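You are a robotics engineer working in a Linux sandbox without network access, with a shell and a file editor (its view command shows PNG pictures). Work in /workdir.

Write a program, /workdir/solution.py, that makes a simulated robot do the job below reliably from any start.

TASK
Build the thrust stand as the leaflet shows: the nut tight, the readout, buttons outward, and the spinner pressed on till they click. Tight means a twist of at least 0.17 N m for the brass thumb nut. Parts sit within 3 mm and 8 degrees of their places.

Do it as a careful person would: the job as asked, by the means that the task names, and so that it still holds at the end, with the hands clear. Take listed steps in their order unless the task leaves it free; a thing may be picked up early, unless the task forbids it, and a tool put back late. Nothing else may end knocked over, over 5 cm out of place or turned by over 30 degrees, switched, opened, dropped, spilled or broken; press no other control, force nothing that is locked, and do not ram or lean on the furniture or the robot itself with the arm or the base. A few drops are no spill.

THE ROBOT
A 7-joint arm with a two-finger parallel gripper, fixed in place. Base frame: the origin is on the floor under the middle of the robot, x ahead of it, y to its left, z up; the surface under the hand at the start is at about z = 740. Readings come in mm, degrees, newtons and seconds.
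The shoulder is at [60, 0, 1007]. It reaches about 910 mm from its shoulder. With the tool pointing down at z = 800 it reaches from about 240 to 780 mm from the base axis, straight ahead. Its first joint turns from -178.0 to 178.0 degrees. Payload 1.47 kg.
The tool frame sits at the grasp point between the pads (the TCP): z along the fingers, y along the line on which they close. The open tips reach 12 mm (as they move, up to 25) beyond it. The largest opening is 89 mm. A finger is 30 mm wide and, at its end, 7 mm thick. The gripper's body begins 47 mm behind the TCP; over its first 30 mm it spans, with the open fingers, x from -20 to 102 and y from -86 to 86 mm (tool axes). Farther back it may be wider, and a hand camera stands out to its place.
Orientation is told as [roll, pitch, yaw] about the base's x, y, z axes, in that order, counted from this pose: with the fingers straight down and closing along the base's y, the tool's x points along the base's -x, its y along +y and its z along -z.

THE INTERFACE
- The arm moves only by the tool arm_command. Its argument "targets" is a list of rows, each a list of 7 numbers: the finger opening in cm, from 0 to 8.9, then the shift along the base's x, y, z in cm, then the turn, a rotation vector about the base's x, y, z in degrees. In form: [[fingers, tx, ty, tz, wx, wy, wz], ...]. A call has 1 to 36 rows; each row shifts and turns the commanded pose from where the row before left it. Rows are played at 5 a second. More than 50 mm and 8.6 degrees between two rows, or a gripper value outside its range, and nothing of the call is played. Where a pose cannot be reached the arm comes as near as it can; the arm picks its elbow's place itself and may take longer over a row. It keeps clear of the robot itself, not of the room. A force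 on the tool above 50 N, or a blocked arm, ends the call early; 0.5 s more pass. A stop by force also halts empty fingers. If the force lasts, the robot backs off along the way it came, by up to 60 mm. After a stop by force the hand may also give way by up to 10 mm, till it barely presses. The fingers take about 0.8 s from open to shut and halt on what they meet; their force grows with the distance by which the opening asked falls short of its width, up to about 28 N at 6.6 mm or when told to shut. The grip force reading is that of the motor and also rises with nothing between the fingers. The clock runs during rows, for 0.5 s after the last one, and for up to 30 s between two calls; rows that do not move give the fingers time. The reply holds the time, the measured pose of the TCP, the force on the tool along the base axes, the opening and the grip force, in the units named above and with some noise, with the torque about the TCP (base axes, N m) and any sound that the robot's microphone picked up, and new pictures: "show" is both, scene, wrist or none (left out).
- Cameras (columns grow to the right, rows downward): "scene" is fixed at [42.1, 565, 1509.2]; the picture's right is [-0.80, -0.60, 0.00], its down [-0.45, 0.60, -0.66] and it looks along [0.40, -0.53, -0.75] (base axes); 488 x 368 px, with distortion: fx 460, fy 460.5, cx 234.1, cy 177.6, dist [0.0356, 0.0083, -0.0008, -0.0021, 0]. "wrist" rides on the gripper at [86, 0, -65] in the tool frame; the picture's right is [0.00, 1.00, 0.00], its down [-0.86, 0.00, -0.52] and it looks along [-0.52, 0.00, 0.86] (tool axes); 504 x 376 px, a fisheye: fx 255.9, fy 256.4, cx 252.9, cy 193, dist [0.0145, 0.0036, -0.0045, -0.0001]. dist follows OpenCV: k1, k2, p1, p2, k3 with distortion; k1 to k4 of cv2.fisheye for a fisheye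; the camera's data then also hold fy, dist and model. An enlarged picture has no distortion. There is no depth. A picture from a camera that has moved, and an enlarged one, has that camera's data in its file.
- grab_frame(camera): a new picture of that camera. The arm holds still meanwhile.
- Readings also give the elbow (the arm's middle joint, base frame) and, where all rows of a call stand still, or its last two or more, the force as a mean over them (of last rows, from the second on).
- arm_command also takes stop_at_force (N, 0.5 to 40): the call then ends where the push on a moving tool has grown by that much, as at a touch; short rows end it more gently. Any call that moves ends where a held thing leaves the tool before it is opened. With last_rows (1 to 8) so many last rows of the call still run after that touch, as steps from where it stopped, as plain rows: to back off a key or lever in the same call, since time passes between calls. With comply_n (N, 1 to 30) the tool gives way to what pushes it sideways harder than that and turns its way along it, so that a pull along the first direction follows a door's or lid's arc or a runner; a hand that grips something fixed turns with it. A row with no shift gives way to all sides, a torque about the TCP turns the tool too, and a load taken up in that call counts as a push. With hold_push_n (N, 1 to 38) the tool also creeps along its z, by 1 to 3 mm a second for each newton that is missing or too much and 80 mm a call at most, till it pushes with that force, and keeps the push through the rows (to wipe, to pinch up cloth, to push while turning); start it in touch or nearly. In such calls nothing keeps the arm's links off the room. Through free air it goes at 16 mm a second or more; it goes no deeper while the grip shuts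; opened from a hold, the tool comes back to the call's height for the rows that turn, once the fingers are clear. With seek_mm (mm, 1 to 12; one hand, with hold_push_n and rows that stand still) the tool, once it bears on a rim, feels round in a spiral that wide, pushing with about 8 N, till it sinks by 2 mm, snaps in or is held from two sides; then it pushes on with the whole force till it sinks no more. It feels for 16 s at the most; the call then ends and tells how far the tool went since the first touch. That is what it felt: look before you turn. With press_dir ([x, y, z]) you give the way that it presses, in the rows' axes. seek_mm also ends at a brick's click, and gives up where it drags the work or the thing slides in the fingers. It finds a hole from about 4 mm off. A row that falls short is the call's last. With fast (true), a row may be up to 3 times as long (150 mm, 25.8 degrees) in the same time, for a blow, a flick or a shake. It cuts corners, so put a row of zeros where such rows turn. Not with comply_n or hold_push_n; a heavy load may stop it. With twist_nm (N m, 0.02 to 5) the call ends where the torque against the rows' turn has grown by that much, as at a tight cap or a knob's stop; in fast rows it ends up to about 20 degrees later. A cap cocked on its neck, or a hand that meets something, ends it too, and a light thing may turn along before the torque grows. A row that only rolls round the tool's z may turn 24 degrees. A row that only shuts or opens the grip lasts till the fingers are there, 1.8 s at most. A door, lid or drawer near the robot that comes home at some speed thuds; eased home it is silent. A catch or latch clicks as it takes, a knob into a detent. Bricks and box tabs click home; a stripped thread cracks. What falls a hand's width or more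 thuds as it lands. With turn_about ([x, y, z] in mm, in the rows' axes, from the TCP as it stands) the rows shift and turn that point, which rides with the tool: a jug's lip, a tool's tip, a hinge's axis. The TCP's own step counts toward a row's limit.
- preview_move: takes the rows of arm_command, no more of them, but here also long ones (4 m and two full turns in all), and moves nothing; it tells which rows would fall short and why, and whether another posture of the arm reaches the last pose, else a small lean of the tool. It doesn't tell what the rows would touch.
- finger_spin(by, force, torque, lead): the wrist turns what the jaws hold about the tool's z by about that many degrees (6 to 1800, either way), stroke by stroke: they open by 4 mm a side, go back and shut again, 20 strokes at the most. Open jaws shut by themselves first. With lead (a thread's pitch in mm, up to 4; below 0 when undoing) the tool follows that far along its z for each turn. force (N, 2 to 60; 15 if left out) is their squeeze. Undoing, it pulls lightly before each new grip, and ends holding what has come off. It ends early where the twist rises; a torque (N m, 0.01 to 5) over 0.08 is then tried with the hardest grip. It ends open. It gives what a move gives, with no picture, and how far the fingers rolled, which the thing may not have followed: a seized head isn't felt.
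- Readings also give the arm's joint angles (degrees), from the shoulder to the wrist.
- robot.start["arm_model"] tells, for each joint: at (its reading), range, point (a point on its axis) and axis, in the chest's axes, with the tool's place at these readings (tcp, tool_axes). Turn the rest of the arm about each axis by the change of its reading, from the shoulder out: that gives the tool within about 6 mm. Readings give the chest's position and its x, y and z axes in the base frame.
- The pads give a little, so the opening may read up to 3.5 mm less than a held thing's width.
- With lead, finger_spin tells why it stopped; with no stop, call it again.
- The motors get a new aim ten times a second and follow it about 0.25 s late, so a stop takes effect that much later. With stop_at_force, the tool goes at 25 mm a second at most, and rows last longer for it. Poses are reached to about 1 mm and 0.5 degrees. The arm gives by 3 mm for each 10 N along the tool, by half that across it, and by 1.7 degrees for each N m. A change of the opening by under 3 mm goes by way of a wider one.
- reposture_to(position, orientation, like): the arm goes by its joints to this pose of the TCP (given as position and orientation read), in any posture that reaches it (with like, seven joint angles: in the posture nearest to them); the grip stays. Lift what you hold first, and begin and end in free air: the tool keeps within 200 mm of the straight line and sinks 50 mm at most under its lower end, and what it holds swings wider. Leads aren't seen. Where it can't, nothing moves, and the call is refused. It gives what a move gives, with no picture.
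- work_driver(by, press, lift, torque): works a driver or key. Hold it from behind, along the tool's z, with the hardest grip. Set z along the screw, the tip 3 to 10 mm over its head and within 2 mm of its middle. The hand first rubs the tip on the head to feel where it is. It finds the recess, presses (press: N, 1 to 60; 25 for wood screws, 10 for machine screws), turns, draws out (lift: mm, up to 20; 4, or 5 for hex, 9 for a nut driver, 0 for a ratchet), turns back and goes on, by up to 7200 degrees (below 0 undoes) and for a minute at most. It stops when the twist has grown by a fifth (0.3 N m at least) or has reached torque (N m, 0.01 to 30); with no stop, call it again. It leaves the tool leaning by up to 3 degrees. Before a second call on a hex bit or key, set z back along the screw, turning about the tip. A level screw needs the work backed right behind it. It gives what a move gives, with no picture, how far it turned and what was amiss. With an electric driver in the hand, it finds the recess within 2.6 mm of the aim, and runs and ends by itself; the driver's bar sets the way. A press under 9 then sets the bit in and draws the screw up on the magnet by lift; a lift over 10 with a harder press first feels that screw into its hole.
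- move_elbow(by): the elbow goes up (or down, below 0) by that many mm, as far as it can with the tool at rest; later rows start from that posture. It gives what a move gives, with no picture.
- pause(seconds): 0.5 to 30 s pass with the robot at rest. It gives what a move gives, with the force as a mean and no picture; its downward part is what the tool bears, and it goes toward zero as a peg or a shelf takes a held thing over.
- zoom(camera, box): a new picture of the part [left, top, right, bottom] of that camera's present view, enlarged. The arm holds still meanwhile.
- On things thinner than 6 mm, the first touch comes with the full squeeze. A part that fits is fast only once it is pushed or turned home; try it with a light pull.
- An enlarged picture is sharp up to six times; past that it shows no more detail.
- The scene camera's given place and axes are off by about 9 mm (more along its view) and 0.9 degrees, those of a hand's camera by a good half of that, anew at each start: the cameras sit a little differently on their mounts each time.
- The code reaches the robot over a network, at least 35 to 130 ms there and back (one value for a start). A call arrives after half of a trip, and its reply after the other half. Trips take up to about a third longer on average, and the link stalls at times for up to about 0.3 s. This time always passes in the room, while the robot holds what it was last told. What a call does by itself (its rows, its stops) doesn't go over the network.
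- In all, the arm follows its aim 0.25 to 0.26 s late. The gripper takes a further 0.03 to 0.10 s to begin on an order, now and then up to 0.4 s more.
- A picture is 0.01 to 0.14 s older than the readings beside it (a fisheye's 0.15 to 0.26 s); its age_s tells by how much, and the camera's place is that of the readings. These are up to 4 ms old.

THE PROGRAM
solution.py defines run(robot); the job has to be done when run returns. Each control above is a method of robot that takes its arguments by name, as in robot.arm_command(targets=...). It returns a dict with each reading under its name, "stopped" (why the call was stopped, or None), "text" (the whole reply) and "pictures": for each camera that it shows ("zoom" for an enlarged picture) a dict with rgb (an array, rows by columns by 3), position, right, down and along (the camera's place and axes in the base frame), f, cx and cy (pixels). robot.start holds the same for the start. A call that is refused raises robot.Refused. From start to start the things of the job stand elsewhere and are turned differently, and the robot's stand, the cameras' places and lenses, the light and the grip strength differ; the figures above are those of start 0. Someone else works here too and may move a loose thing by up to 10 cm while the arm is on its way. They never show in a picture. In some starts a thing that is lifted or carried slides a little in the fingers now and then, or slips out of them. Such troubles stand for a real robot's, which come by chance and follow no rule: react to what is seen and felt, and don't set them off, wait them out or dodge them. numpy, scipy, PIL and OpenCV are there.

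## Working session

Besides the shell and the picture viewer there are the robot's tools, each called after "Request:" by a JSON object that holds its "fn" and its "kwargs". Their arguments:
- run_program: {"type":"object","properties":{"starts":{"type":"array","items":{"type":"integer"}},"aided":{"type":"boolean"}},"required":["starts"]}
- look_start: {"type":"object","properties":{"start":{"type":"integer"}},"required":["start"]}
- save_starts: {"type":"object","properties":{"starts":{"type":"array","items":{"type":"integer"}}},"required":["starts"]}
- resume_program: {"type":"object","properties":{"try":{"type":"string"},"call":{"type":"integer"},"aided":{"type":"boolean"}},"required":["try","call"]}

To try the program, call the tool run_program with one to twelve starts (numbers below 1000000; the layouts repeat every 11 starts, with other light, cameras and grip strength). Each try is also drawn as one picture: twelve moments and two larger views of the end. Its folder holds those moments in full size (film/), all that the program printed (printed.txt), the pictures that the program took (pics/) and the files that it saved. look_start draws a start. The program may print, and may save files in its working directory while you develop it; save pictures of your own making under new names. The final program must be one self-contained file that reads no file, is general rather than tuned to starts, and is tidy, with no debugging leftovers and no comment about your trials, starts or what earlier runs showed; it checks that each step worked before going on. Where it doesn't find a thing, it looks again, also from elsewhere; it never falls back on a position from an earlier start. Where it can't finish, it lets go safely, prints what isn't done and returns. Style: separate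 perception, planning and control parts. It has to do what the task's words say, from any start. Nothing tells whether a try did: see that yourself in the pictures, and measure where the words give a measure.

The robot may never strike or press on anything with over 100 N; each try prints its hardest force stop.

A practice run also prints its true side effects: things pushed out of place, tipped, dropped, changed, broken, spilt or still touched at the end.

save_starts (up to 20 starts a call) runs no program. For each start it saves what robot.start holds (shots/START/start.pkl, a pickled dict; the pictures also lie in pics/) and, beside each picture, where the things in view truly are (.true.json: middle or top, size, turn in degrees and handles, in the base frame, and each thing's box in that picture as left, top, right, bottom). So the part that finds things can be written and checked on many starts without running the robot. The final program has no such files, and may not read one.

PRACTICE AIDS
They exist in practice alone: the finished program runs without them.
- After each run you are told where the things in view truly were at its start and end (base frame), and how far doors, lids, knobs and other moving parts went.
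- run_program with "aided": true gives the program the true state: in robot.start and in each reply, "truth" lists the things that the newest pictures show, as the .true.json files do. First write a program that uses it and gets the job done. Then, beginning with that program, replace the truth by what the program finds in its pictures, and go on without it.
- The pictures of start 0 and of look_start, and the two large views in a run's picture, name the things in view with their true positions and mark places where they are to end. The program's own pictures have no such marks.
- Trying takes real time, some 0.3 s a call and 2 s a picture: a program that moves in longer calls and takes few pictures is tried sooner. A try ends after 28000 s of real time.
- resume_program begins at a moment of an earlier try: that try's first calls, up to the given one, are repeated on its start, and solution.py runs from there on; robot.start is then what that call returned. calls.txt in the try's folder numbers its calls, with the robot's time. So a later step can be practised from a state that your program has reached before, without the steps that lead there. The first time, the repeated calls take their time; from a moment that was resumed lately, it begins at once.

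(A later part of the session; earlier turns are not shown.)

```bash
cd /workdir && wc -l src/*.py && cat src/f_act.py
```

```text
    88 src/a_head.py
   163 src/b_shape.py
   265 src/c_kit.py
   668 src/d_see.py
   407 src/e_plan.py
   641 src/f_act.py
  2232 total
# ======================================================================================================
# Control
# ======================================================================================================

class Trouble(Exception):
    """A step did not go as planned."""


class Arm:
    """Moves the tool by poses, in the base frame as the wrist camera gives it."""
    ROWS_IN_CALL = 36

    def __init__(self, robot):
        self.robot, self.reading, self.chain, self.rig = robot, robot.start, Chain(robot.start), Rig()
        self.biases, self.sounds = [], []
        self._note_bias(robot.start["pictures"]["wrist"])
        self.aim, self.grip = self.tool, min(self.opening, MAX_OPENING)

    def _read_tool(self):
        rotation = Rotation.from_euler("xyz", self.reading["orientation"], degrees=True).as_matrix()
        return pose(rotation @ TOOL_DOWN, self.reading["position"])

    def _note_bias(self, picture):
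        seen, read = given_tool(picture), self._read_tool()
        self.biases.append(np.r_[seen[:3, 3] - read[:3, 3], turn_of(seen[:3, :3] @ read[:3, :3].T)])

    @property
    def tool(self):
        bias, read = np.median(self.biases, 0), self._read_tool()
        return pose(turn(bias[3:]) @ read[:3, :3], read[:3, 3] + bias[:3])

    @property
    def opening(self):
        return self.reading["gripper_width"]

    @property
    def angles(self):
        return np.array(self.reading["joint angles"])

    @property
    def is_holding(self):
        return self.grip == 0 and self.opening > 5

    def _note(self, reply):
        self.reading = reply
        if reply.get("heard"):
            self.sounds.append(str(reply["heard"]))
        if reply["stopped"]:
            self.aim = self.tool
        return reply["stopped"]

    def _play(self, poses, **options):
        """Goes through poses, one for each row; gives the reason if that was stopped."""
        for first in range(0, len(poses), self.ROWS_IN_CALL):
            rows = []
            for target in poses[first:first + self.ROWS_IN_CALL]:
                shift, rotation = target[:3, 3] - self.aim[:3, 3], target[:3, :3] @ self.aim[:3, :3].T
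                rows.append(np.round(np.r_[self.grip / 10, shift / 10, turn_of(rotation)], 5).tolist())
                self.aim = target
            stopped = self._note(self.robot.arm_command(targets=rows, **options))
            if stopped:
                return stopped
        return None

    def _eased(self, start, goal, step, last_joint):
        length, degrees = self.chain.effort(start, goal, last_joint)
        if length + degrees < 0.05:
            return []
        count = int(np.ceil(max(length / step, degrees / 7.5))) + 2
        speeds = np.minimum(3, np.minimum(np.arange(count) + 1, count - np.arange(count)))
        return self.chain.way(start, goal, np.cumsum(speeds) / speeds.sum(), last_joint)

    def travel(self, corners, step=45.0, opening=None):
        """Goes through free air by corners and comes to rest; the opening changes after the first leg."""
        legs = [self._eased(start, goal, step, joint) for start, goal, joint
                in zip([self.aim] + corners, corners, [self.angles[6]] * 2 + [0.0] * len(corners))]
        legs[-1] += [corners[-1]] * 2
        for leg in legs:
            held = self.opening if self.is_holding and opening is None else None
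            if stopped := self._play(leg):
                raise Trouble(stopped)
            if held and abs(self.opening - held) > 2.5:
                raise Trouble("it has slipped in the fingers")
            self.grip = self.grip if opening is None else opening
        missed = np.linalg.norm((self.tool - self.aim)[:3, 3])
        self._correct_aim()
        if missed > 15:
            raise Trouble("the arm did not get there")

    def _correct_aim(self):
        """Learns by how much the robot's own aim differs from this one; small differences are mostly friction."""
        tool = self.tool
        shift, rotation = (tool - self.aim)[:3, 3], turn_of(tool[:3, :3] @ self.aim[:3, :3].T)
        share = 1.0 if np.linalg.norm(shift) > 4 or np.linalg.norm(rotation) > 2 else 0.35
        self.aim = pose(turn(share * rotation) @ self.aim[:3, :3], self.aim[:3, 3] + share * shift)

    def feel(self, goal, force, step=2.0):
        """Goes slowly toward goal till the tool meets a force; tells whether it met one."""
        count = max(1, int(np.ceil(self.chain.effort(self.aim, goal, self.angles[6])[0] / step)))
        stopped = self._play(self.chain.way(self.aim, goal, np.arange(1, count + 1) / count, self.angles[6]),
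                             stop_at_force=force)
        if stopped and "force" not in stopped:
            raise Trouble(stopped)
        return bool(stopped)

    def push(self, force, rows=8):
        """Presses straight down with a force, giving way to all sides, then eases off."""
        for newtons, count in ((force, rows), (1, 4)):
            self._play([self.aim] * count, hold_push_n=newtons, press_dir=[0, 0, -1], comply_n=1.5)
        self.aim = self.tool

        """Opens the fingers to a width, or shuts them with their full force at 0."""
        self.grip = float(opening)
        self._play([self.aim] * 2)

    def spin(self, degrees, lead, torque):
        """Screws what is between the fingers; tells whether the twist rose to torque."""
        stopped = self._note(self.robot.finger_spin(by=degrees, force=15, torque=torque, lead=lead))
        self.aim, self.grip = self.tool, self.opening
        return bool(stopped) and "twist" in stopped

    def raise_elbow(self):
        """Brings the elbow back up if the arm has let it sink."""
        angles = self.chain.solve(self.tool)
        sunk = 0 if angles is None else self.chain.forward(angles)[1][3, 2] - self.reading["elbow"][2]
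        if sunk > 15:
            with suppress(self.robot.Refused):
                self._note(self.robot.move_elbow(by=float(sunk + 10)))

    def reposture(self, goal):
        """Goes by the joints to a pose in wide free air, in the posture that the plans count on."""
        angles = self.chain.solve(goal)
        orientation = Rotation.from_matrix(goal[:3, :3] @ TOOL_DOWN).as_euler("xyz", degrees=True)
        with suppress(self.robot.Refused):
            self._note(self.robot.reposture_to(position=goal[:3, 3].tolist(), orientation=orientation.tolist(),
                                               like=angles.tolist()))
            self.aim = self.tool

    def picture(self, point, radius):
        """An enlarged wrist picture of what lies within radius of a point."""
        lens = self.robot.start["pictures"]["wrist"]
        height, width = lens["rgb"].shape[:2]
        local = apply(inverse(self.tool @ CAMERA_IN_TOOL @ self.rig.correction), point)
        middle = (lens["cx"], lens["cy"]) + lens["f"] * np.radians(angle_between(local, Z)) * unit(local[:2])
        half = int(np.clip(lens["f"] * np.arctan(radius / np.linalg.norm(local)), 42, height / 2 - 1))
        left, top = (int(np.clip(at - half, 0, size - 2 * half)) for at, size in zip(middle, (width, height)))
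        picture = self.robot.zoom(camera="wrist", box=[left, top, left + 2 * half, top + 2 * half])["pictures"]["zoom"]
        self._note_bias(picture)
        return View(picture, self.rig, self.opening)


class Eyes:
    """Takes the pictures that keep the scene up to date."""
    WIDE = 420.0
    CLOSE = 195.0
    CREDIBLE = 0.33

    def __init__(self, arm, scene, planner):
        self.arm, self.scene, self.planner = arm, scene, planner
        self.close_views, self.last_seen, self.is_oriented = {}, {}, False

    def go(self, goal, opening=None, load=None):
        """Takes the hand to a pose by a clear way."""
        if not load and abs(self.arm.angles[2]) > 60:
            self.stand_clear()
        width = load.width if load else opening
        corners = self.planner.route(self.arm.tool, goal, width, load, self.arm.angles[6])
        if corners is None:
            raise Trouble("there is no clear way")
        self.arm.travel(corners, 30.0 if load else 45.0, opening)
        self.arm.raise_elbow()

    def stand_clear(self):
        """Lifts the empty hand over the whole stand, and sets the arm's posture right if it has drifted."""
        arm, chain = self.arm, self.arm.chain
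        with suppress(Trouble):
            arm.travel([self.planner.raised(arm.tool, arm.opening, None, STAND_HEADROOM - self.scene.headroom)], 30)
        if chain.solve(arm.tool) is None or abs(arm.angles[2]) > 40:
            azimuth = chain.azimuth(arm.tool[:3, 3])
            spot = chain.shoulder * (1, 1, 0) + 400 * facing(azimuth) + Z * (self.scene.table + 360)
            with suppress(Trouble):
                arm.travel([pose(arm.tool[:3, :3], spot)], 30)
            arm.reposture(pose(turn(Z * (azimuth - 180)) @ TOOL_DOWN, spot))

    def look(self, point, radius, distance, wish, part=None):
        """A view of a point from the free viewpoint that suits wish(sight, roll, pitch) best, or None."""
        start = self.arm.tool
        yaw = self.arm.chain.yaw_of(start, self.arm.angles[6])

        def cost(tool, roll, pitch):
            swing = abs(self.arm.chain.azimuth(point) - roll - yaw)
            return wish(tool[:3, :3] @ SIGHT, roll, pitch) + 0.3 * swing + 0.1 * np.linalg.norm((tool - start)[:3, 3])

        for tool in islice(self.planner.viewpoints(point, distance, cost, part), 4):
            with suppress(Trouble):
                self.go(tool, MAX_OPENING)
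                return self.arm.picture(point, radius)
        return None

    def overlook(self, points, slant=0.0):
        """Wide views from above onto points."""
        def wish(sight, *_):
            return 3 * abs(angle_between(sight, -Z) - slant)

        self.stand_clear()
        return [view for point in points if (view := self.look(point, 240, self.WIDE, wish))]

    def whole_table(self, offset=0):
        rows = ((-90 - offset, range(360 + offset, -400 - offset, -180)), (130 + offset, range(-360, 400, 180)))
        return apply(self.scene.base, [(x, y, 0) for y, xs in rows for x in xs])

    def survey(self):
        """Finds the base, the board, the leaflet and the parts, and corrects the camera's mount on the way."""
        scene, views = self.scene, []
        scene.places, scene.base, scene.headroom = {}, None, UNKNOWN_HEADROOM
        for azimuth in (15, -25, 55, 0, 35, -60):
            views += self.overlook([self.arm.chain.shoulder * (1, 1, 0) + 500 * facing(azimuth) + scene.table * Z])
            scene.base = find_base(views, scene.table)
            if scene.base is not None:
                break
        else:
            raise LookupError("the base is not to be found")
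        views += self.overlook(self.whole_table())
        near = nearest_views(views, scene.base[:3, 3], 6)
        scene.base = refine(BASE, scene.base, near, (12, 9, 7, 5, 4), LEVEL)
        if quality(BASE, scene.base, near, blur=3) < 0.75 * self.CREDIBLE:
            raise Trouble("what was taken for the base does not look like it")
        scene.leaflet = find_leaflet(views, scene.base)
        headroom = LOOSE_HEADROOM if scene.leaflet is not None else UNKNOWN_HEADROOM / 2
        scene.headroom = STAND_HEADROOM if scene.fitted else headroom
        self.calibrate()
        for part in scene.fitted:
            self.place(part, scene.seats(part)[0])
        scene.headroom = headroom
        if scene.leaflet is not None:
            scene.leaflet = settle_flat(LEAFLET, scene.leaflet, scene.table, views, ())[1]
        scene.board = find_board(views, scene.base)
        scene.clutter = find_clutter(views, scene.table, scene.things())
        self.take_stock(views)
        self.is_oriented = True

    def calibrate(self):
        scene = self.scene
        stances = [(90, 25), (90, -12), (180, 0), (270, -12), (270, 25), (330, 0)]
        if self.arm.angles[6] > 0:
            stances = [(360 - roll, pitch) for roll, pitch in stances]
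        views = [self.look(apply(scene.base, 20 * Z), 105, 230,
                           lambda _, roll, pitch: 2 * abs(roll - stance[0]) + 6 * abs(pitch - stance[1]))
                 for stance in stances]
        views = [view for view in views if view]
        scene.base = calibrate(self.arm.rig, scene.base, views)
        scene.table = scene.base[2, 3] - BOARD_THICKNESS
        if quality(BASE, scene.base, views) < self.CREDIBLE:
            self.arm.rig.correction, scene.table = pose(), TABLE_HEIGHT
            raise Trouble("the base does not look as it should")

    def take_stock(self, views, skip=None):
        """Looks in wide views for the loose parts that are unknown or no longer where they were."""
        scene = self.scene
        floor = Floor(views, scene.table + 23, [thing for thing in scene.things() if thing[0] is LEAFLET])
        for part in sorted(set(STEPS) - {skip}, key=lambda part: (part.colour not in COLOURS, -part.shape.radius)):
            if part in scene.places:
                near = nearest_views(views, scene.middle(part), 3, scene.things(part))
                if (part in scene.fitted or len(near) < 2
                        or quality(part.shape, scene.places[part], near, scene.things(part), 2.0) > 0.3):
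                    continue
            merit, frame = sight_part(part, floor, scene)
            if merit > 0.25:
                self.place(part, frame)
        return floor

    def place(self, part, frame, views=()):
        self.scene.places[part], self.close_views[part] = frame, list(views)

    def lose(self, part, point):
        self.scene.places.pop(part, None)
        self.last_seen[part] = point

    def close_look(self, part, point, others):
        """A near view of a part from another side than the views others."""
        def wish(sight, *_):
            apart = [angle_between(sight, point - view.eye) for view in others]
            return 2 * abs(angle_between(sight, -Z) - 32) + 8 * sum(max(0.0, 48 - angle) for angle in apart)

        return self.look(point, part.shape.radius + 24, self.CLOSE, wish, part)

    def inspect(self, part):
        """Measures a part from near; tells whether it is about where it was thought to be."""
        scene, views, point, score = self.scene, [], self.scene.middle(part), 0.0
        for count in (2, 3):
            for _ in range(count - len(views)):
                views += filter(None, [self.close_look(part, point, views)])
            if not views:
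                break
            score, frame = polish(part, scene.places[part], views, scene.things(part))
            has_tipped = angle_between(frame[2, :3], scene.places[part][2, :3]) > 5
            if score < SURE or has_tipped or not self.close_views[part]:
                found = fit_part(part, point, 14, views, scene)
< truncated lines 308-348 >
...] + [view]
        if quality(part.shape, scene.places[part], [view], blockers, 1.0) < 0.8 * self.CREDIBLE:
            return False
        frame = polish(part, scene.places[part], views, blockers, (1.5, 1, 0.8))[1]
        self.place(part, grounded(part, frame, views, scene), views)
        return True

    def check_load(self, load):
        """Brings the pose of a held part up to date; tells whether it is still near enough to how it was taken."""
        if not self.arm.is_holding:
            raise Trouble("it has left the fingers")
        shape = load.part.shape
        view = self.arm.picture(apply(self.arm.tool @ load.frame, shape.middle), shape.radius + 14)
        expected = view.tool @ load.frame
        score, found = held_pose(load.part, expected, view)
        is_near = score > 0.9 * self.CREDIBLE
        if not is_near:
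            score, found = held_pose(load.part, expected, view, anywhere=True)
        if (is_near or score > 0.5) and np.abs(apply(found, shape.points) - apply(expected, shape.points)).max() > 1:
            load.frame = inverse(view.tool) @ found
        return is_near

    def check_base(self, load):
        """Follows small shifts of the base, where that can be seen past the held part."""
        scene = self.scene
        view = self.arm.picture(apply(scene.base, 20 * Z), 105)
        blockers = scene.things(load.part)[1:] + [(load.part.shape, view.tool @ load.frame)]
        if view.sees(apply(scene.base, BASE.points), blockers).mean() < 0.2:
            return
        base = refine(BASE, scene.base, [view], (2.5, 1.5, 1, 0.8), SLIDING, blockers=blockers)
        if quality(BASE, base, [view], blockers) < 0.8 * self.CREDIBLE:
            self.is_oriented = False
            raise Trouble("the base is no longer where it was")
        scene.base = base


class Builder:
    """Carries out the steps of the leaflet and checks each."""
    ROUNDS = 18
    PECKS = ((0, 0), (0.8, 0), (-0.8, 0), (0, 0.9), (0, -0.9), (1.8, 0.5), (-1.8, -0.5), (-1, 1.6), (1, -1.6))

    def __init__(self, robot):
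        self.arm, self.scene = Arm(robot), Scene()
        self.planner = Planner(self.arm.chain, self.scene)
        self.eyes = Eyes(self.arm, self.scene, self.planner)
        self.load, self.fast, self.failed_grips = None, set(), []

    def build(self):
        """Works on the first open step till none is left, starting from a new look after any trouble."""
        fitted, rounds = self.scene.fitted, Counter()
        while len(fitted) < len(STEPS):
            part = STEPS[len(fitted)]
            rounds[part] += 1
            if rounds[part] > self.ROUNDS:
                raise Trouble(f"the {part.name} would not go on")
            try:
                if not self.eyes.is_oriented:
                    self.eyes.survey()
                self.advance(part)
            except Trouble as trouble:
                print(f"{part.name}: {trouble}")
                self.free_hand()
                self.review()

    def sits_within(self, part, height, twist=6.0):
        """Whether a part, as last measured, is upright on its seat and at most a height over it."""
        if not self.scene.is_over_seat(part, self.scene.middle(part), 15):
            return False
        return all(np.less(self.scene.misfit(part), (2.5, height, 6.0, twist)))

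    def is_home(self, part):
        twist = 3.5 if part is PROPELLER else 6.0
        return self.sits_within(part, 2.4, twist) and (part in self.fast or not part.fixing)

    def advance(self, part):
        """Looks at a part and does the next thing that it needs."""
        self.eyes.locate(part)
        if self.is_home(part):
            self.accept(part)
        elif part is PROPELLER and self.sits_within(part, 2.4, 180):
            self.swing_propeller()
        elif part.fixing == "screw" and self.sits_within(part, part.snug + 2.5):
            self.tighten(part)
        elif part.fixing == "click" and self.sits_within(part, part.entry - 2):
            self.press_home(part)
        elif not self.fast.intersection(STEPS[STEPS.index(part) + 1:]):
            self.fast.discard(part)
            self.bring(part)

    def accept(self, part):
        """Counts a step as done, unless it has disturbed the part that it bears on."""
        self.scene.fitted.append(part)
        under = BEARS_ON.get(part)
        if under and not (self.eyes.inspect(under) and self.is_home(under)):
            del self.scene.fitted[STEPS.index(under):]

    def review(self):
        """Opens the steps again whose parts are not fast and have been knocked off their seats."""
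        fitted = self.scene.fitted
        while self.eyes.is_oriented and fitted and fitted[-1] not in self.fast:
            if self.eyes.inspect(fitted[-1]) and self.is_home(fitted[-1]):
                return
            fitted.pop()

    def bring(self, part):
        """Takes a part and fits it, or gets it to where it can be taken better."""
        scene = self.scene
        for other in STEPS[STEPS.index(part) + 1:]:
            if (other in scene.places and not self.eyes.close_views[other]
                    and np.linalg.norm(scene.middle(other) - scene.middle(part)) < 75 + other.shape.radius):
                self.eyes.inspect(other)
        move = self.planner.next_move(part, self.failed_grips)
        if move is None:
            return self.rake(part)
        self.failed_grips.append(scene.places[part] @ move.grip)
        self.pick(part, move)
        self.failed_grips.clear()
        return self.fit(move.goal) if move.fits else self.set_down(move.goal)

    def rake(self, part):
        """Pushes a hemmed-in part into the open."""
        stroke = self.planner.rake_for(part)
        if stroke is None:
            raise Trouble("there is no way to take it")
        start, end = stroke
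        self.reach_down(start, 0.0)
        self.arm.feel(end, 6, step=3)
        self.eyes.place(part, shifted(self.scene.places[part], unit((end - start)[:3, 3]) * RAKE_STROKE))
        self.arm.travel([shifted(self.arm.aim, Z * STANDOFF - 3 * unit((end - start)[:3, 3]))], 10)

    def reach_down(self, tool, opening):
        """Brings the empty fingers gently down to a pose."""
        self.eyes.go(shifted(tool, Z * 35), opening)
        if self.arm.feel(tool, 4, step=3):
            raise Trouble("the fingers met something on the way to it")

    def pick(self, part, move):
        arm, scene = self.arm, self.scene
        self.eyes.go(scene.places[part] @ move.grip @ pose(origin=-Z * STANDOFF), move.opening)
        if not self.eyes.confirm(part):
            raise Trouble("it is no longer where it was")
        target = scene.places[part] @ move.grip
        touched = arm.feel(target, 4, step=4)
        if np.linalg.norm((arm.tool - target)[:3, 3]) > 3.5:
            arm.travel([target @ pose(origin=-Z * STANDOFF)], 10)
            raise Trouble("the fingers met something on the way to it")
        if touched:
            arm.travel([arm.tool @ pose(origin=-Z * (1 + tip_reach(move.width) - tip_reach(move.opening)))], 3)
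        arm.set_grip(0)
        if abs(arm.opening - move.width + 1) > 2.7:
            arm.set_grip(move.opening)
            arm.travel([target @ pose(origin=-Z * STANDOFF)], 10)
            raise Trouble("the fingers did not close on it")
        slack = inverse(arm.tool) @ target
        slack = pose(turn(turn_of(slack[:3, :3]) * Y), slack[:3, 3] * (1, 0, 1))
        self.load = Load(part, slack @ inverse(move.grip), move.width)
        arm.travel([shifted(arm.aim, Z * LIFT)], 9)
        if part is PROPELLER and scene.peg is None:
            scene.peg = scene.places[part]

    def holding(self, frame):
        """The tool's pose that gives the held part a pose."""
        return frame @ inverse(self.load.frame)

    def gap(self, frame):
        """How far the held part is over a pose."""
        if not self.arm.is_holding:
            raise Trouble("it has left the fingers")
        return (self.arm.tool @ self.load.frame - frame)[2, 3]

    def let_go(self, frame):
        """Opens the fingers, draws them back, and notes where the part has been left."""
        arm, load = self.arm, self.load
        arm.set_grip(min(load.width + 10, MAX_OPENING))
        self.load = None
        self.eyes.place(load.part, frame, self.eyes.close_views[load.part])
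        arm.travel([arm.aim @ pose(origin=-Z * STANDOFF)], 10)

    def set_down(self, goal):
        arm, load = self.arm, self.load
        self.eyes.go(self.holding(shifted(goal, Z * 30)), load=load)
        self.eyes.check_load(load)
        if self.planner.can_leave(load.part, goal, inverse(load.frame), load.width, 0.0):
            arm.travel([self.holding(shifted(goal, Z * 16))], 10)
        arm.feel(shifted(arm.aim, -Z * (self.gap(goal) + 2 * load.part.shape.radius)), 2.5)
        self.let_go(goal)

    def fit(self, seat):
        """Puts the held part onto its pins, peg or stud, trying a little aside where it lands on a rim."""
        arm, load, part = self.arm, self.load, self.load.part
        self.eyes.go(self.holding(shifted(seat, Z * (part.entry + 20))), load=load)
        self.eyes.check_base(load)
        seat, across = self.scene.nearest_seat(part, seat), arm.tool[:3, 1]
        for ahead, aside in self.PECKS:
            aim = shifted(seat, ahead * np.cross(across, Z) + aside * across)
            rest = shifted(aim, Z * part.snug)
            is_near = self.eyes.check_load(load)
            if not is_near or not self.planner.can_leave(part, rest, inverse(load.frame), load.width, 0.0):
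                raise Trouble("it has slid too far in the fingers")
            arm.travel([self.holding(shifted(aim, Z * (part.entry + 5)))], 8)
            if self.slide_on(rest):
                return self.click_and_leave(seat) if part is READOUT else self.let_go(seat)
            arm.travel([shifted(arm.aim, Z * (part.entry + 8 - self.gap(seat)))], 5)
        raise Trouble("it does not slide on")

    def slide_on(self, rest):
        """Lowers the held part toward rest, giving way to what guides it; tells whether it got there."""
        part = self.load.part
        if not self.arm.feel(self.holding(shifted(rest, -Z * 7)), 4):
            raise Trouble("nothing is there to bear it")
        before = np.inf
        while 1.5 < self.gap(rest) < before - 2.5:
            before = self.gap(rest)
            self.arm.push(SLIDING_FORCE, 6 + int(before / 3))
        return self.gap(rest) < min(4.0, (part.entry - part.snug) / 2)

    def click_and_leave(self, seat):
        """Presses the held part home; it counts as fast if the last thing heard is its click."""
        part, heard = self.load.part, len(self.arm.sounds)
        self.arm.push(CLICK_FORCE, 10)
        self.let_go(seat)
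        if any(word in sound for sound in self.arm.sounds[heard:][-1:] for word in ("snap", "click")):
            self.fast.add(part)

    def press_home(self, part):
        """Presses on the middle of a part with the shut fingertips, clear of its buttons."""
        arm = self.arm
        top = apply(self.scene.places[part], (0, 4 * (part is READOUT), part.shape.high[2]))
        yaw = heading(self.scene.base[:3, 0]) if part is READOUT else arm.chain.azimuth(top) - 180
        tool = pose(turn(Z * yaw) @ TOOL_DOWN, top + Z * tip_reach(0))
        self.reach_down(shifted(tool, Z * 5), 0.0)
        if arm.feel(shifted(tool, -Z * 8), 3, step=1):
            arm.push(CLICK_FORCE + 6, 10)
            self.fast.add(part)
        arm.travel([shifted(arm.aim, Z * STANDOFF)], 10)

    def tighten(self, part):
        """Screws the nut down from where it sits on the stud till the twist is reached."""
        arm, hold = self.arm, part.holds[0]
        seat, above = self.scene.seats(part)[0], self.scene.misfit(part)[1]
        origin = seat[:3, 3] + Z * (above + hold.spot[2] - hold.depth + tip_reach(hold.width))
        self.reach_down(pose(turn(Z * (arm.chain.azimuth(origin) - 100)) @ TOOL_DOWN, origin), hold.width + 12)
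        if any(arm.spin(1440, NUT_PITCH, NUT_TORQUE) for _ in range(3)):
            self.fast.add(part)
        arm.set_grip(hold.width + 14)
        arm.travel([shifted(arm.aim, Z * STANDOFF)], 10)

    def swing_propeller(self):
        """Turns the propeller on its shaft into line, with the fingers loosely astride one blade."""
        arm, tools = self.arm, self.planner.swing_for(self.arm.tool)
        if tools is None:
            raise Trouble("there is no way to turn it")
        self.reach_down(tools[0], BLADE_WIDTH + 10)
        if any(arm.feel(tool, 4) for tool in tools[1:]):
            raise Trouble("it does not turn")
        arm.set_grip(BLADE_WIDTH)
        arm.set_grip(BLADE_WIDTH + 10)
        self.eyes.place(PROPELLER, self.scene.nearest_seat(PROPELLER, tools[-1]), self.eyes.close_views[PROPELLER])
        arm.travel([shifted(arm.aim, Z * STANDOFF)], 10)

    def free_hand(self):
        """Puts down what the hand holds, or notes where that must have fallen, and stands clear."""
        arm, scene, load = self.arm, self.scene, self.load
        if load and arm.is_holding:
            with suppress(Trouble):
                self.put_aside()
        if self.load:
            if arm.is_holding:
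                with suppress(Trouble):
                    arm.feel(shifted(arm.aim, -Z * 250), 2.5, step=3)
            arm.set_grip(min(load.width + 10, MAX_OPENING))
            self.load, point = None, apply(arm.tool @ load.frame, load.part.shape.middle)
            self.eyes.lose(load.part, point)
            if scene.is_over_seat(load.part, point, 12):
                self.eyes.place(load.part, scene.nearest_seat(load.part, arm.tool @ load.frame))
        self.eyes.stand_clear()

    def put_aside(self):
        """Sets the held part down on a free spot: standing if that can be done, else as it hangs."""
        arm, load, part = self.arm, self.load, self.load.part
        if arm.opening < load.width - 4:
            hang = apply(arm.tool @ load.frame, part.shape.points)[:, 2].max() - apply(arm.tool, Z * 18)[2]
            load.frame, load.width = inverse(arm.tool) @ shifted(arm.tool @ load.frame, -Z * hang), arm.opening
        spots = self.planner.free_spots(part, arm.tool[:3, 3])
        hanging = (arm.tool @ load.frame)[2, :3]
        for up in sorted(part.stands, key=lambda up: -up @ hanging) + [hanging]:
            goal = self.planner.stand_for(part, up, inverse(load.frame), load.width, spots, 0.0)
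            if goal is not None:
                return self.set_down(goal)
        return None


def run(robot):
    builder = Builder(robot)
    try:
        builder.build()
    except (Trouble, LookupError, robot.Refused) as trouble:
        print(f"Stopped: {trouble}.")
    with suppress(Trouble, robot.Refused):
        builder.free_hand()
    missing = [part.name for part in STEPS if part not in builder.scene.fitted]
    print("Not done: " + ", ".join(missing) if missing else "The thrust stand is built.")
```

```bash
cd /workdir && cat src/e_plan.py
```

```text
# ======================================================================================================
# Planning
# ======================================================================================================

STANDOFF = 55.0
LIFT = 45.0
RAKE_STROKE = 40.0
STRAIGHTEST_ELBOW = 45.0
SIGHT = turn(-Y * (CAMERA_TILT - 6)) @ Z


class Chain:
    """The arm's joints and links, from the model that the robot gives."""

    def __init__(self, start):
        model = start["arm_model"]
        chest = pose(np.transpose(start["chest axes"]), start["chest position"])
        self.at, self.limits = np.array(model["at"]), np.array(model["range"])
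        self.points, self.axes = apply(chest, model["point"]), unit(model["axis"]) @ chest[:3, :3].T
        self.tool = chest @ pose(np.transpose(model["tool_axes"]), model["tcp"])
        self.shoulder = self.points[0]
        stretched = np.where(np.arange(7) == 3, STRAIGHTEST_ELBOW, self.at)
        self.span = np.linalg.norm(self.forward(stretched)[1][5] - self.shoulder)
        wrist = apply(inverse(self.tool), self.points[5])
        self.wrist_back, self.wrist_aside = -wrist[2], np.linalg.norm(wrist[:2])

    def forward(self, angles):
        """The tool's pose, and a point and the direction of each joint's axis."""
        frame, points, axes = np.eye(4), [], []
        for point, axis, rotation in zip(self.points, self.axes, turn(self.axes * (angles - self.at)[:, None])):
            points.append(frame[:3, :3] @ point + frame[:3, 3])
            axes.append(frame[:3, :3] @ axis)
            frame = turned_about(np.eye(4), points[-1], frame[:3, :3] @ rotation @ frame[:3, :3].T) @ frame
        return frame @ self.tool, np.array(points), np.array(axes)

    def azimuth(self, point):
        return heading(point - self.shoulder)

    def yaw_of(self, tool, last_joint=0.0):
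        """The tool's turn about the vertical, counted on past a full turn as the last joint allows."""
        yaw = turn_of(aligning(tool[:3, 2], -Z) @ tool[:3, :3] @ TOOL_DOWN)[2]
        middle = self.azimuth(tool[:3, 3]) - 180 - last_joint
        return middle + wrapped(yaw - middle)

    def spans(self, tools):
        """Whether the arm is long enough for a pose, or for each of many."""
        axis = tools[..., :3, 2]
        offset = tools[..., :3, 3] - self.wrist_back * axis - self.shoulder
        aside = np.linalg.norm(np.cross(offset, axis), axis=-1) - self.wrist_aside
        return np.hypot((offset * axis).sum(-1), aside) < self.span

    def solve(self, tool, angles=None):
        """Joint angles that reach a pose with the elbow high and some room left at every joint, or None."""
        if not self.spans(tool):
            return None
        if angles is None:
            azimuth = self.azimuth(tool[:3, 3])
            angles = np.array([azimuth, 15, 0, 100, 0, 50, azimuth - self.yaw_of(tool) - 180])
        for _ in range(30):
            frame, points, axes = self.forward(angles)
            error = np.r_[tool[:3, 3] - frame[:3, 3], 4 * turn_of(tool[:3, :3] @ frame[:3, :3].T)]
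            if np.linalg.norm(error) < 1.5:
                inside = (angles > self.limits[:, 0] + 8) & (angles < self.limits[:, 1] - 8)
                easy = angles[3] > STRAIGHTEST_ELBOW and abs(angles[2]) < 30
                return angles if inside.all() and easy else None
            rates = np.r_[np.radians(np.cross(axes, frame[:3, 3] - points)).T, 4 * axes.T]
            reluctance = np.diag([0.02, 0.02, 1.0, 0.02, 0.05, 0.02, 0.02])
            step = np.linalg.solve(rates.T @ rates + reluctance, rates.T @ error - 0.03 * np.eye(7)[2] * angles[2])
            angles = angles + step / max(1, np.abs(step).max() / 25)
        return None

    def links(self, angles):
        """The middles of balls that cover the forearm and the wrist."""
        frame, points, _ = self.forward(angles)
        corners = [points[3], points[5], apply(frame, -245 * Z), apply(frame, -170 * Z)]
        return np.concatenate([np.linspace(a, b, count) for a, b, count in zip(corners, corners[1:], (7, 2, 2))])

    def way(self, start, goal, fractions, last_joint=0.0):
        """Poses along the straight way from start to goal, turning the way round that the last joint can go."""
        ends = [np.r_[frame[:3, 3], turn_of(aligning(-Z, frame[:3, 2])), self.yaw_of(frame, joint)]
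                for frame, joint in ((start, last_joint), (goal, 0.0))]
        if abs(wrapped(ends[1][6] - ends[0][6])) < 3 and abs(last_joint) > 120:
            ends[1][6] = ends[0][6] + wrapped(ends[1][6] - ends[0][6])
        states = ends[0] + np.outer(fractions, ends[1] - ends[0])
        return [pose(turn(state[3:6]) @ turn(Z * state[6]) @ TOOL_DOWN, state[:3]) for state in states]

    def effort(self, start, goal, last_joint=0.0):
        """How far, in mm, and by how many degrees the tool has to go from start to goal."""
        poses = self.way(start, goal, np.linspace(0, 1, 5), last_joint)
        degrees = sum(np.linalg.norm(turn_of(b[:3, :3] @ a[:3, :3].T)) for a, b in zip(poses, poses[1:]))
        return float(np.linalg.norm(goal[:3, 3] - start[:3, 3])), float(degrees)


@dataclass
class Load:
    """A part in the fingers, with its pose in the tool's frame."""
    part: Part
    frame: np.ndarray
    width: float


@dataclass
class Move:
    """A way to take a part: the tool's pose in the part's frame, and where the part is to go."""
    grip: np.ndarray
    width: float
    opening: float
    goal: np.ndarray
    fits: bool


class Grips:
    """All the ways to hold a part: the tool's poses in its frame, with their widths and costs."""

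    def __init__(self, part):
        tools, widths, costs = [], [], []
        for hold, side in product(part.holds, (1, -1)):
            y = side * hold.axis
            for z in turn(np.outer(np.arange(0, 360, 7.5), y)) @ (X if abs(y[2]) > 0.5 else -Z):
                x = np.cross(y, z)
                for aside, deeper in product((0, 6, -6, 10, -10), (0, 4, -1.5)):
                    origin = hold.spot - z * (tip_reach(hold.width) - hold.depth - deeper) - x * aside
                    tools.append(pose(np.c_[x, y, z], origin))
                    widths.append(hold.width)
                    costs.append(hold.cost + 0.2 * aside ** 2 + (6 if deeper else 0))
        self.part, self.tools, self.widths, self.costs = part, np.array(tools), np.array(widths), np.array(costs)

    def tilts(self, up):
        """The tool's angles from the vertical when the part's direction up is on top."""
        return np.degrees(np.arccos(np.clip(-self.tools[:, :3, 2] @ up, -1, 1)))

    def over_ground(self, up):
        """How far the hand's lowest corners stay over a flat surface under the part."""
        heights = np.zeros(len(self.tools))
        for width in np.unique(self.widths):
            these = self.widths == width
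            corners = np.concatenate([box_surface(middle, np.array(size), 1e3)
                                      for middle, size in finger_boxes(width) + BODY_BOXES])
            heights[these] = (up @ self.tools[these, :3, :3] @ corners.T).min(1) + self.tools[these, :3, 3] @ up
        return heights - (self.part.shape.points @ up).min()

    def usable(self, up):
        return (self.tilts(up) < 68) & (self.over_ground(up) > 0.5)

    def turns_needed(self, up):
        """How many times the part has to be put down before it stands upright, 3 for more than twice."""
        if up[2] > 0.9:
            return 0
        usable = self.usable(up)
        after = [stand for stand in self.part.stands if (usable & self.usable(stand)).any()]
        if any(stand[2] > 0.9 for stand in after):
            return 1
        return 2 if any((self.usable(stand) & self.usable(Z)).any() for stand in after) else 3


grips_of = cache(Grips)


def drawn_back(tool, distance):
    return tool @ pose(origin=-Z * distance)


def times_tried(tools, tried):
    """How many of the poses tried are much like a tool pose, or like each of many."""
    return sum(np.abs(tools - other)[..., :3, :].max(-2) @ (3, 3, 3, 0.1) < 1.5 for other in tried)


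class Planner:
    """Chooses poses and ways that the arm can reach without touching what the scene holds."""

    def __init__(self, chain, scene):
        self.chain, self.scene = chain, scene

    def _hand(self, tool, opening, load=None):
        points, radii = hand_points(round(opening))
        if load:
            held = apply(load.frame, load.part.shape.points[::3])
            points, radii = np.r_[points, held], np.r_[radii, np.zeros(len(held))]
        return apply(tool, points), radii

    def clearance(self, tools, opening, skip=None, load=None, least=-np.inf):
        """The least room around the hand and the arm along poses; it stops counting once that is under least."""
        room = min(self.scene.clearance(*self._hand(tools[0], opening, load), skip), FAR)
        angles = None
        for index, tool in enumerate(tools):
            if index:
                room = min(room, self.scene.clearance(*self._hand(tool, opening, load), skip))
            if room < least:
                break
            angles = self.chain.solve(tool, angles)
            if angles is None:
                return -np.inf
            room = min(room, self.scene.clearance(self.chain.links(angles), LINK_RADIUS, skip))
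        return room

    def raised(self, tool, opening, load, extra):
        """The pose over tool that keeps the headroom, drawn toward the arm as far as its reach needs."""
        lowest = self._hand(tool, opening, load)[0][:, 2].min()
        headroom = CARRY_HEADROOM if load else self.scene.headroom
        tool = shifted(tool, Z * max(0.0, self.scene.table + headroom + extra - lowest))
        inward = -facing(self.chain.azimuth(tool[:3, 3]))
        for pull in range(0, 200, 25):
            if self.chain.solve(shifted(tool, pull * inward)) is not None:
                return shifted(tool, pull * inward)
        return tool

    def route(self, start, goal, opening, load, last_joint):
        """The corners of a clear way from start to goal, the lowest one found, or None.

        Where there is no room straight above, it leaves and arrives along the fingers.
        """
        skip = load.part if load else None
        need = min(8.0, *(self.scene.clearance(*self._hand(tool, opening, load), skip) - 1 for tool in (start, goal)))
        for backs, extra, inward in product(((0, 0), (70, 0), (0, 70), (70, 70)), (0, 40, 80, 130, 190), (False, True)):
            first, last = drawn_back(start, backs[0]), drawn_back(goal, backs[1])
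            level = [self.raised(tool, opening, load, extra) for tool in (first, last)]
            if inward:
                middle = self.chain.way(*level, [0.5], last_joint)[0]
                middle[:2, 3] = (self.chain.shoulder + 430 * facing(self.chain.azimuth(middle[:3, 3])))[:2]
                level.insert(1, self.raised(middle, opening, load, extra))
            corners = [first, *level, last, goal]
            legs = zip([start] + corners, corners, [last_joint] * 3 + [0.0] * 3)
            needs = [need] * 2 + [14.0] * (len(level) - 1) + [need] * 2
            if all(self._leg_is_clear(*leg, opening, load, least) for leg, least in zip(legs, needs)):
                return corners
        return None

    def _leg_is_clear(self, start, goal, last_joint, opening, load, need):
        length, degrees = self.chain.effort(start, goal, last_joint)
        if length + degrees < 1:
            return True
        count = 2 + int(length / 25 + degrees / 12)
        tools = self.chain.way(start, goal, np.arange(1, count + 1) / count, last_joint)
        skip = load.part if load else None
        if abs(last_joint) > 140:
            awkward = [tool for tool in tools[:-1] if self.chain.solve(tool) is None]
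            if any(self.scene.clearance(*self._hand(tool, opening, load), skip) < need for tool in awkward):
                return False
            tools = tools[len(awkward):]
        return self.clearance(tools, opening, skip, load, need) >= need

    def viewpoints(self, point, distance, cost_of, part=None):
        """Tool poses that show a point, or a part there; the cheapest by cost_of(tool, roll, pitch) first."""
        wanted, options = point + grid(10, 10), []
        if part:
            wanted = apply(self.scene.places[part], part.shape.points[::len(part.shape.points) // 25])
        for roll, pitch, farther in product(range(20, 341, 20), (25, 12, 0, -12, -25), (0, 50, 110)):
            rotation = turn(Z * (self.chain.azimuth(point) - roll)) @ turn(Y * pitch) @ TOOL_DOWN
            tool = pose(rotation, point - rotation @ ((distance + farther) * SIGHT + CAMERA_IN_TOOL[:3, 3]))
            hidden = 1 - unhidden((tool @ CAMERA_IN_TOOL)[:3, 3], wanted, self.scene.things(part)).mean()
            if hidden < 0.7:
                options.append((-cost_of(tool, roll, pitch) - 2 * farther - 250 * hidden, tool))
        for _, tool in ranked(options):
            height = self._hand(tool, MAX_OPENING)[0][:, 2].min() - self.scene.table
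            if height > self.scene.headroom - 10 and self.clearance([tool], MAX_OPENING, least=16) >= 16:
                yield tool

    def opening_for(self, part, grip, width, need):
        """The opening with which the hand gets to a grip, and lifts the part, with need to spare, or None."""
        tool, closed = self.scene.places[part] @ grip, round(width + 1)
        if (self.clearance([shifted(tool, Z * up) for up in (0, LIFT / 2, LIFT)], closed, part, least=need) < need
                or part.shape.distance(apply(grip, hand_points(closed)[0])).min() < 0):
            return None
        approach = [drawn_back(tool, back) for back in (0, 15, 32, STANDOFF)]
        for opening in np.minimum(width + np.array([18, 13, 9, 6]), MAX_OPENING):
            if opening - width >= min(2 * need, MAX_OPENING - width):
                if self.clearance(approach, opening, part, least=need) >= need:
                    return float(opening)
        return None

    def can_leave(self, part, goal, grip, width, need):
        """Whether the hand can bring a part down to goal, open, and draw back."""
        tool = goal @ grip
        opening = min(width + 10, MAX_OPENING)
        back = [drawn_back(tool, distance) for distance in (0, 25, STANDOFF)]
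        return all(self.clearance(tools, wide, part, least=need) >= need
                   for tools, wide in ((back, opening), ([tool, shifted(tool, Z * (LIFT + part.entry))], width)))

    def seat_for(self, part, grip, width, near, need=2.5):
        """The seat that the hand can serve with a grip with the least turn from the pose near, or None."""
        def cost(seat):
            yaw = self.chain.yaw_of(seat @ grip)
            return abs(yaw - self.chain.yaw_of(near)) + 1.5 * abs(self.chain.azimuth(seat[:3, 3]) - yaw - 180)

        seats = sorted(self.scene.seats(part), key=cost)
        return next((seat for seat in seats if self.can_leave(part, seat, grip, width, need)), None)

    def free_spots(self, part, near):
        """Places on the board, in easy reach, with the most room around them."""
        spots = []
        for spot in apply(self.scene.board, grid(240, 20)):
            reach = np.linalg.norm((spot - self.chain.shoulder)[:2])
            if self.scene.off_board(spot) < -part.shape.radius and 300 < reach < 660:
                room = min(shape.distance(apply(inverse(frame), [spot + 10 * Z]))[0]
                           for shape, frame in self.scene.things(part))
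                if room > part.shape.radius + 12:
                    spots.append((min(room, 100) - 0.1 * abs(reach - 540) - 0.05 * np.linalg.norm(spot - near), spot))
        chosen = []
        for _, spot in ranked(spots):
            if len(chosen) < 3 and all(np.linalg.norm(spot - other) > 80 for other in chosen):
                chosen.append(spot)
        return chosen

    def stand_for(self, part, up, grip, width, spots, need=2.5):
        """A pose on one of spots, with the direction up on top, at which a grip can leave a part, or None."""
        for swing, spot in product((0, 30, -30, 60, -60, 90, -90, 135, -135, 180), spots):
            tool = resting(part.shape, up, 0, spot) @ grip
            leaning = angle_between(tool[:3, 2], -Z) > 5
            yaw = self.chain.azimuth(spot) + swing - heading(tool[:3, 2] if leaning else tool[:3, 0])
            goal = resting(part.shape, up, yaw, spot)
            if self.can_leave(part, goal, grip, width, need):
                return goal
        return None

    def next_move(self, part, failed):
        """The next move that brings a part nearer to its seat, or None; failed lists tool poses to avoid.

        A part that cannot be taken from straight above is first put down where, and as, it can be. It is
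        fitted with a slanting hand only where that has not helped.
        """
        frame, grips = self.scene.places[part], grips_of(part)
        up, spots = frame[2, :3], self.free_spots(part, frame[:3, 3])
        costs = grips.costs + 0.01 * grips.tilts(up) ** 2
        costs += 60 * times_tried(frame @ grips.tools, failed)
        usable, slant = grips.usable(up) & self.chain.spans(frame @ grips.tools), grips.tilts(Z)
        turns = grips.turns_needed(rest_of(part, frame))
        stands = sorted(part.stands + (rest_of(part, frame),) * (turns > 0), key=grips.turns_needed)
        plans = [(None, usable & (slant < 1))]
        plans += [(stand, usable & grips.usable(stand)) for stand in stands if grips.turns_needed(stand) <= turns]
        handy = any(np.linalg.norm((spot - self.scene.middle(part))[:2]) < 30 for spot in spots)
        rank = 1 + sum(grips.turns_needed(stand) < turns for stand in stands) if handy else len(plans)
        plans.insert(rank, (None, usable & (slant >= 1) & (slant < 95)))
        opening_of = cache(lambda index, need: self.opening_for(part, grips.tools[index], grips.widths[index], need))
        for (stand, allowed), need in product(plans, (5.0, 2.5)):
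            order = np.argsort(costs + 0.01 * grips.tilts(Z if stand is None else stand) ** 2)
            for index in order[allowed[order]][:400 if need > 3 else None]:
                grip, width = grips.tools[index], grips.widths[index]
                if opening := opening_of(index, need):
                    goal = (self.seat_for(part, grip, width, frame @ grip) if stand is None
                            else self.stand_for(part, stand, grip, width, spots))
                    if goal is not None and self.can_carry(part, grip, width, goal):
                        return Move(grip, width, opening, goal, stand is None)
        return None

    def can_carry(self, part, grip, width, goal):
        """Whether there is a clear way for a part, once lifted, to over its goal."""
        start, end = shifted(self.scene.places[part], Z * LIFT) @ grip, shifted(goal, Z * (part.entry + 20)) @ grip
        return self.route(start, end, width, Load(part, inverse(grip), width), 0.0) is not None

    def ways_out(self, part):
        """The level directions in which a part can slide freely, those that give it the most room first."""
        frame, shape = self.scene.places[part], part.shape
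        points, middle = apply(frame, shape.points[::2]) + 1.5 * Z, self.scene.middle(part)
        lengthwise = frame[:3, np.argmax(shape.high - shape.low)]
        options = []
        for way in (facing(heading(lengthwise) + angle) for angle in range(0, 360, 15)):
            ahead = middle + np.outer((1, 2.5), RAKE_STROKE * way)
            room = sum(other.distance(apply(inverse(place), ahead)).clip(0, 70).sum()
                       for other, place in self.scene.things(part))
            jam = min(0, *(self.scene.clearance(points + share * RAKE_STROKE * way, skip=part) for share in (0.3, 0.6, 1)))
            if jam > -4 and self.scene.off_board(ahead[0]) < max(10, self.scene.off_board(middle)):
                options.append((room + 15 * jam, way))
        return [way for _, way in ranked(options)]

    def rake_for(self, part, failed):
        """The ends of a level stroke of the shut fingers that pushes a hemmed-in part into the open, or None."""
        frame, middle = self.scene.places[part], self.scene.middle(part)
        foot = apply(frame, part.shape.points)[:, 2].min()
        tips = np.concatenate([box_surface(at, np.array(size), 4) for at, size in finger_boxes(0)[:4]])
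        ways, backs = self.ways_out(part), np.arange(0, part.shape.radius + 36, 3)
        for chosen, lean in product((ways[:5], ways[5:]), (0, 20, 35, 50)):
            for way, toward, spin in product(chosen, range(0, 360, 30) if lean else [0], (0, 90, 180, 270)):
                yaw = heading(way) + toward
                rotation = turn(facing(yaw + 90) * lean) @ turn(Z * (yaw + spin)) @ TOOL_DOWN
                offsets = tips @ rotation.T
                over = np.r_[middle[:2] - (rotation @ Z)[:2] * tip_reach(0), foot - offsets[:, 2].min()]
                if self.clearance([pose(rotation, over + 20 * Z)], 0, part, least=0) < 0:
                    continue
                for rise, aside in product((2, 7), (0, 4, -4)):
                    origins = over + rise * Z + aside * np.cross(Z, way) - np.outer(backs, way)
                    gaps = np.array([part.shape.distance(apply(inverse(frame), at + offsets)).min() for at in origins])
                    if gaps.min() > -1 or gaps[-1] < 3.5 or rise > middle[2] - foot:
                        continue
                    start = pose(rotation, origins[np.flatnonzero(gaps < 3.5)[-1] + 1])
                    stroke = [shifted(start, way * (RAKE_STROKE + 6) * share) for share in (0.25, 0.5, 0.75, 1)]
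                    if (not times_tried(start, failed)
                            and self.clearance([start, drawn_back(start, 17), drawn_back(start, 35)], 0, least=1) >= 1
                            and self.clearance(stroke + [drawn_back(stroke[-1], 35)], 0, part, least=1) >= 1):
                        return start, stroke[-1]
        return None

    def swing_for(self, near):
        """The poses by which fingers astride one blade turn the propeller into line, or None."""
        frame = self.scene.places[PROPELLER]
        seat = self.scene.nearest_seat(PROPELLER, frame)
        twist = wrapped(heading(frame[:3, 0]) - heading(seat[:3, 0]))
        options = []
        for blade, flip in product((1, -1), (0, 180)):
            end = seat @ pose(turn(Z * flip) @ TOOL_DOWN, (blade * BLADE_GRIP, 0, tip_reach(BLADE_WIDTH) - 2))
            angles = np.linspace(twist, 0, 2 + int(abs(twist) / 10))
            tools = [turned_about(end, seat[:3, 3], turn(Z * angle)) for angle in angles]
            yaws = [self.chain.yaw_of(tool) for tool in (near, tools[0], tools[-1])]
            if abs(yaws[2] - yaws[1]) < 100 and self.clearance(tools, BLADE_WIDTH + 10, PROPELLER, least=2) >= 2:
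                options.append((-abs(yaws[1] - yaws[0]), tools))
        return ranked(options)[0][1] if options else None
```

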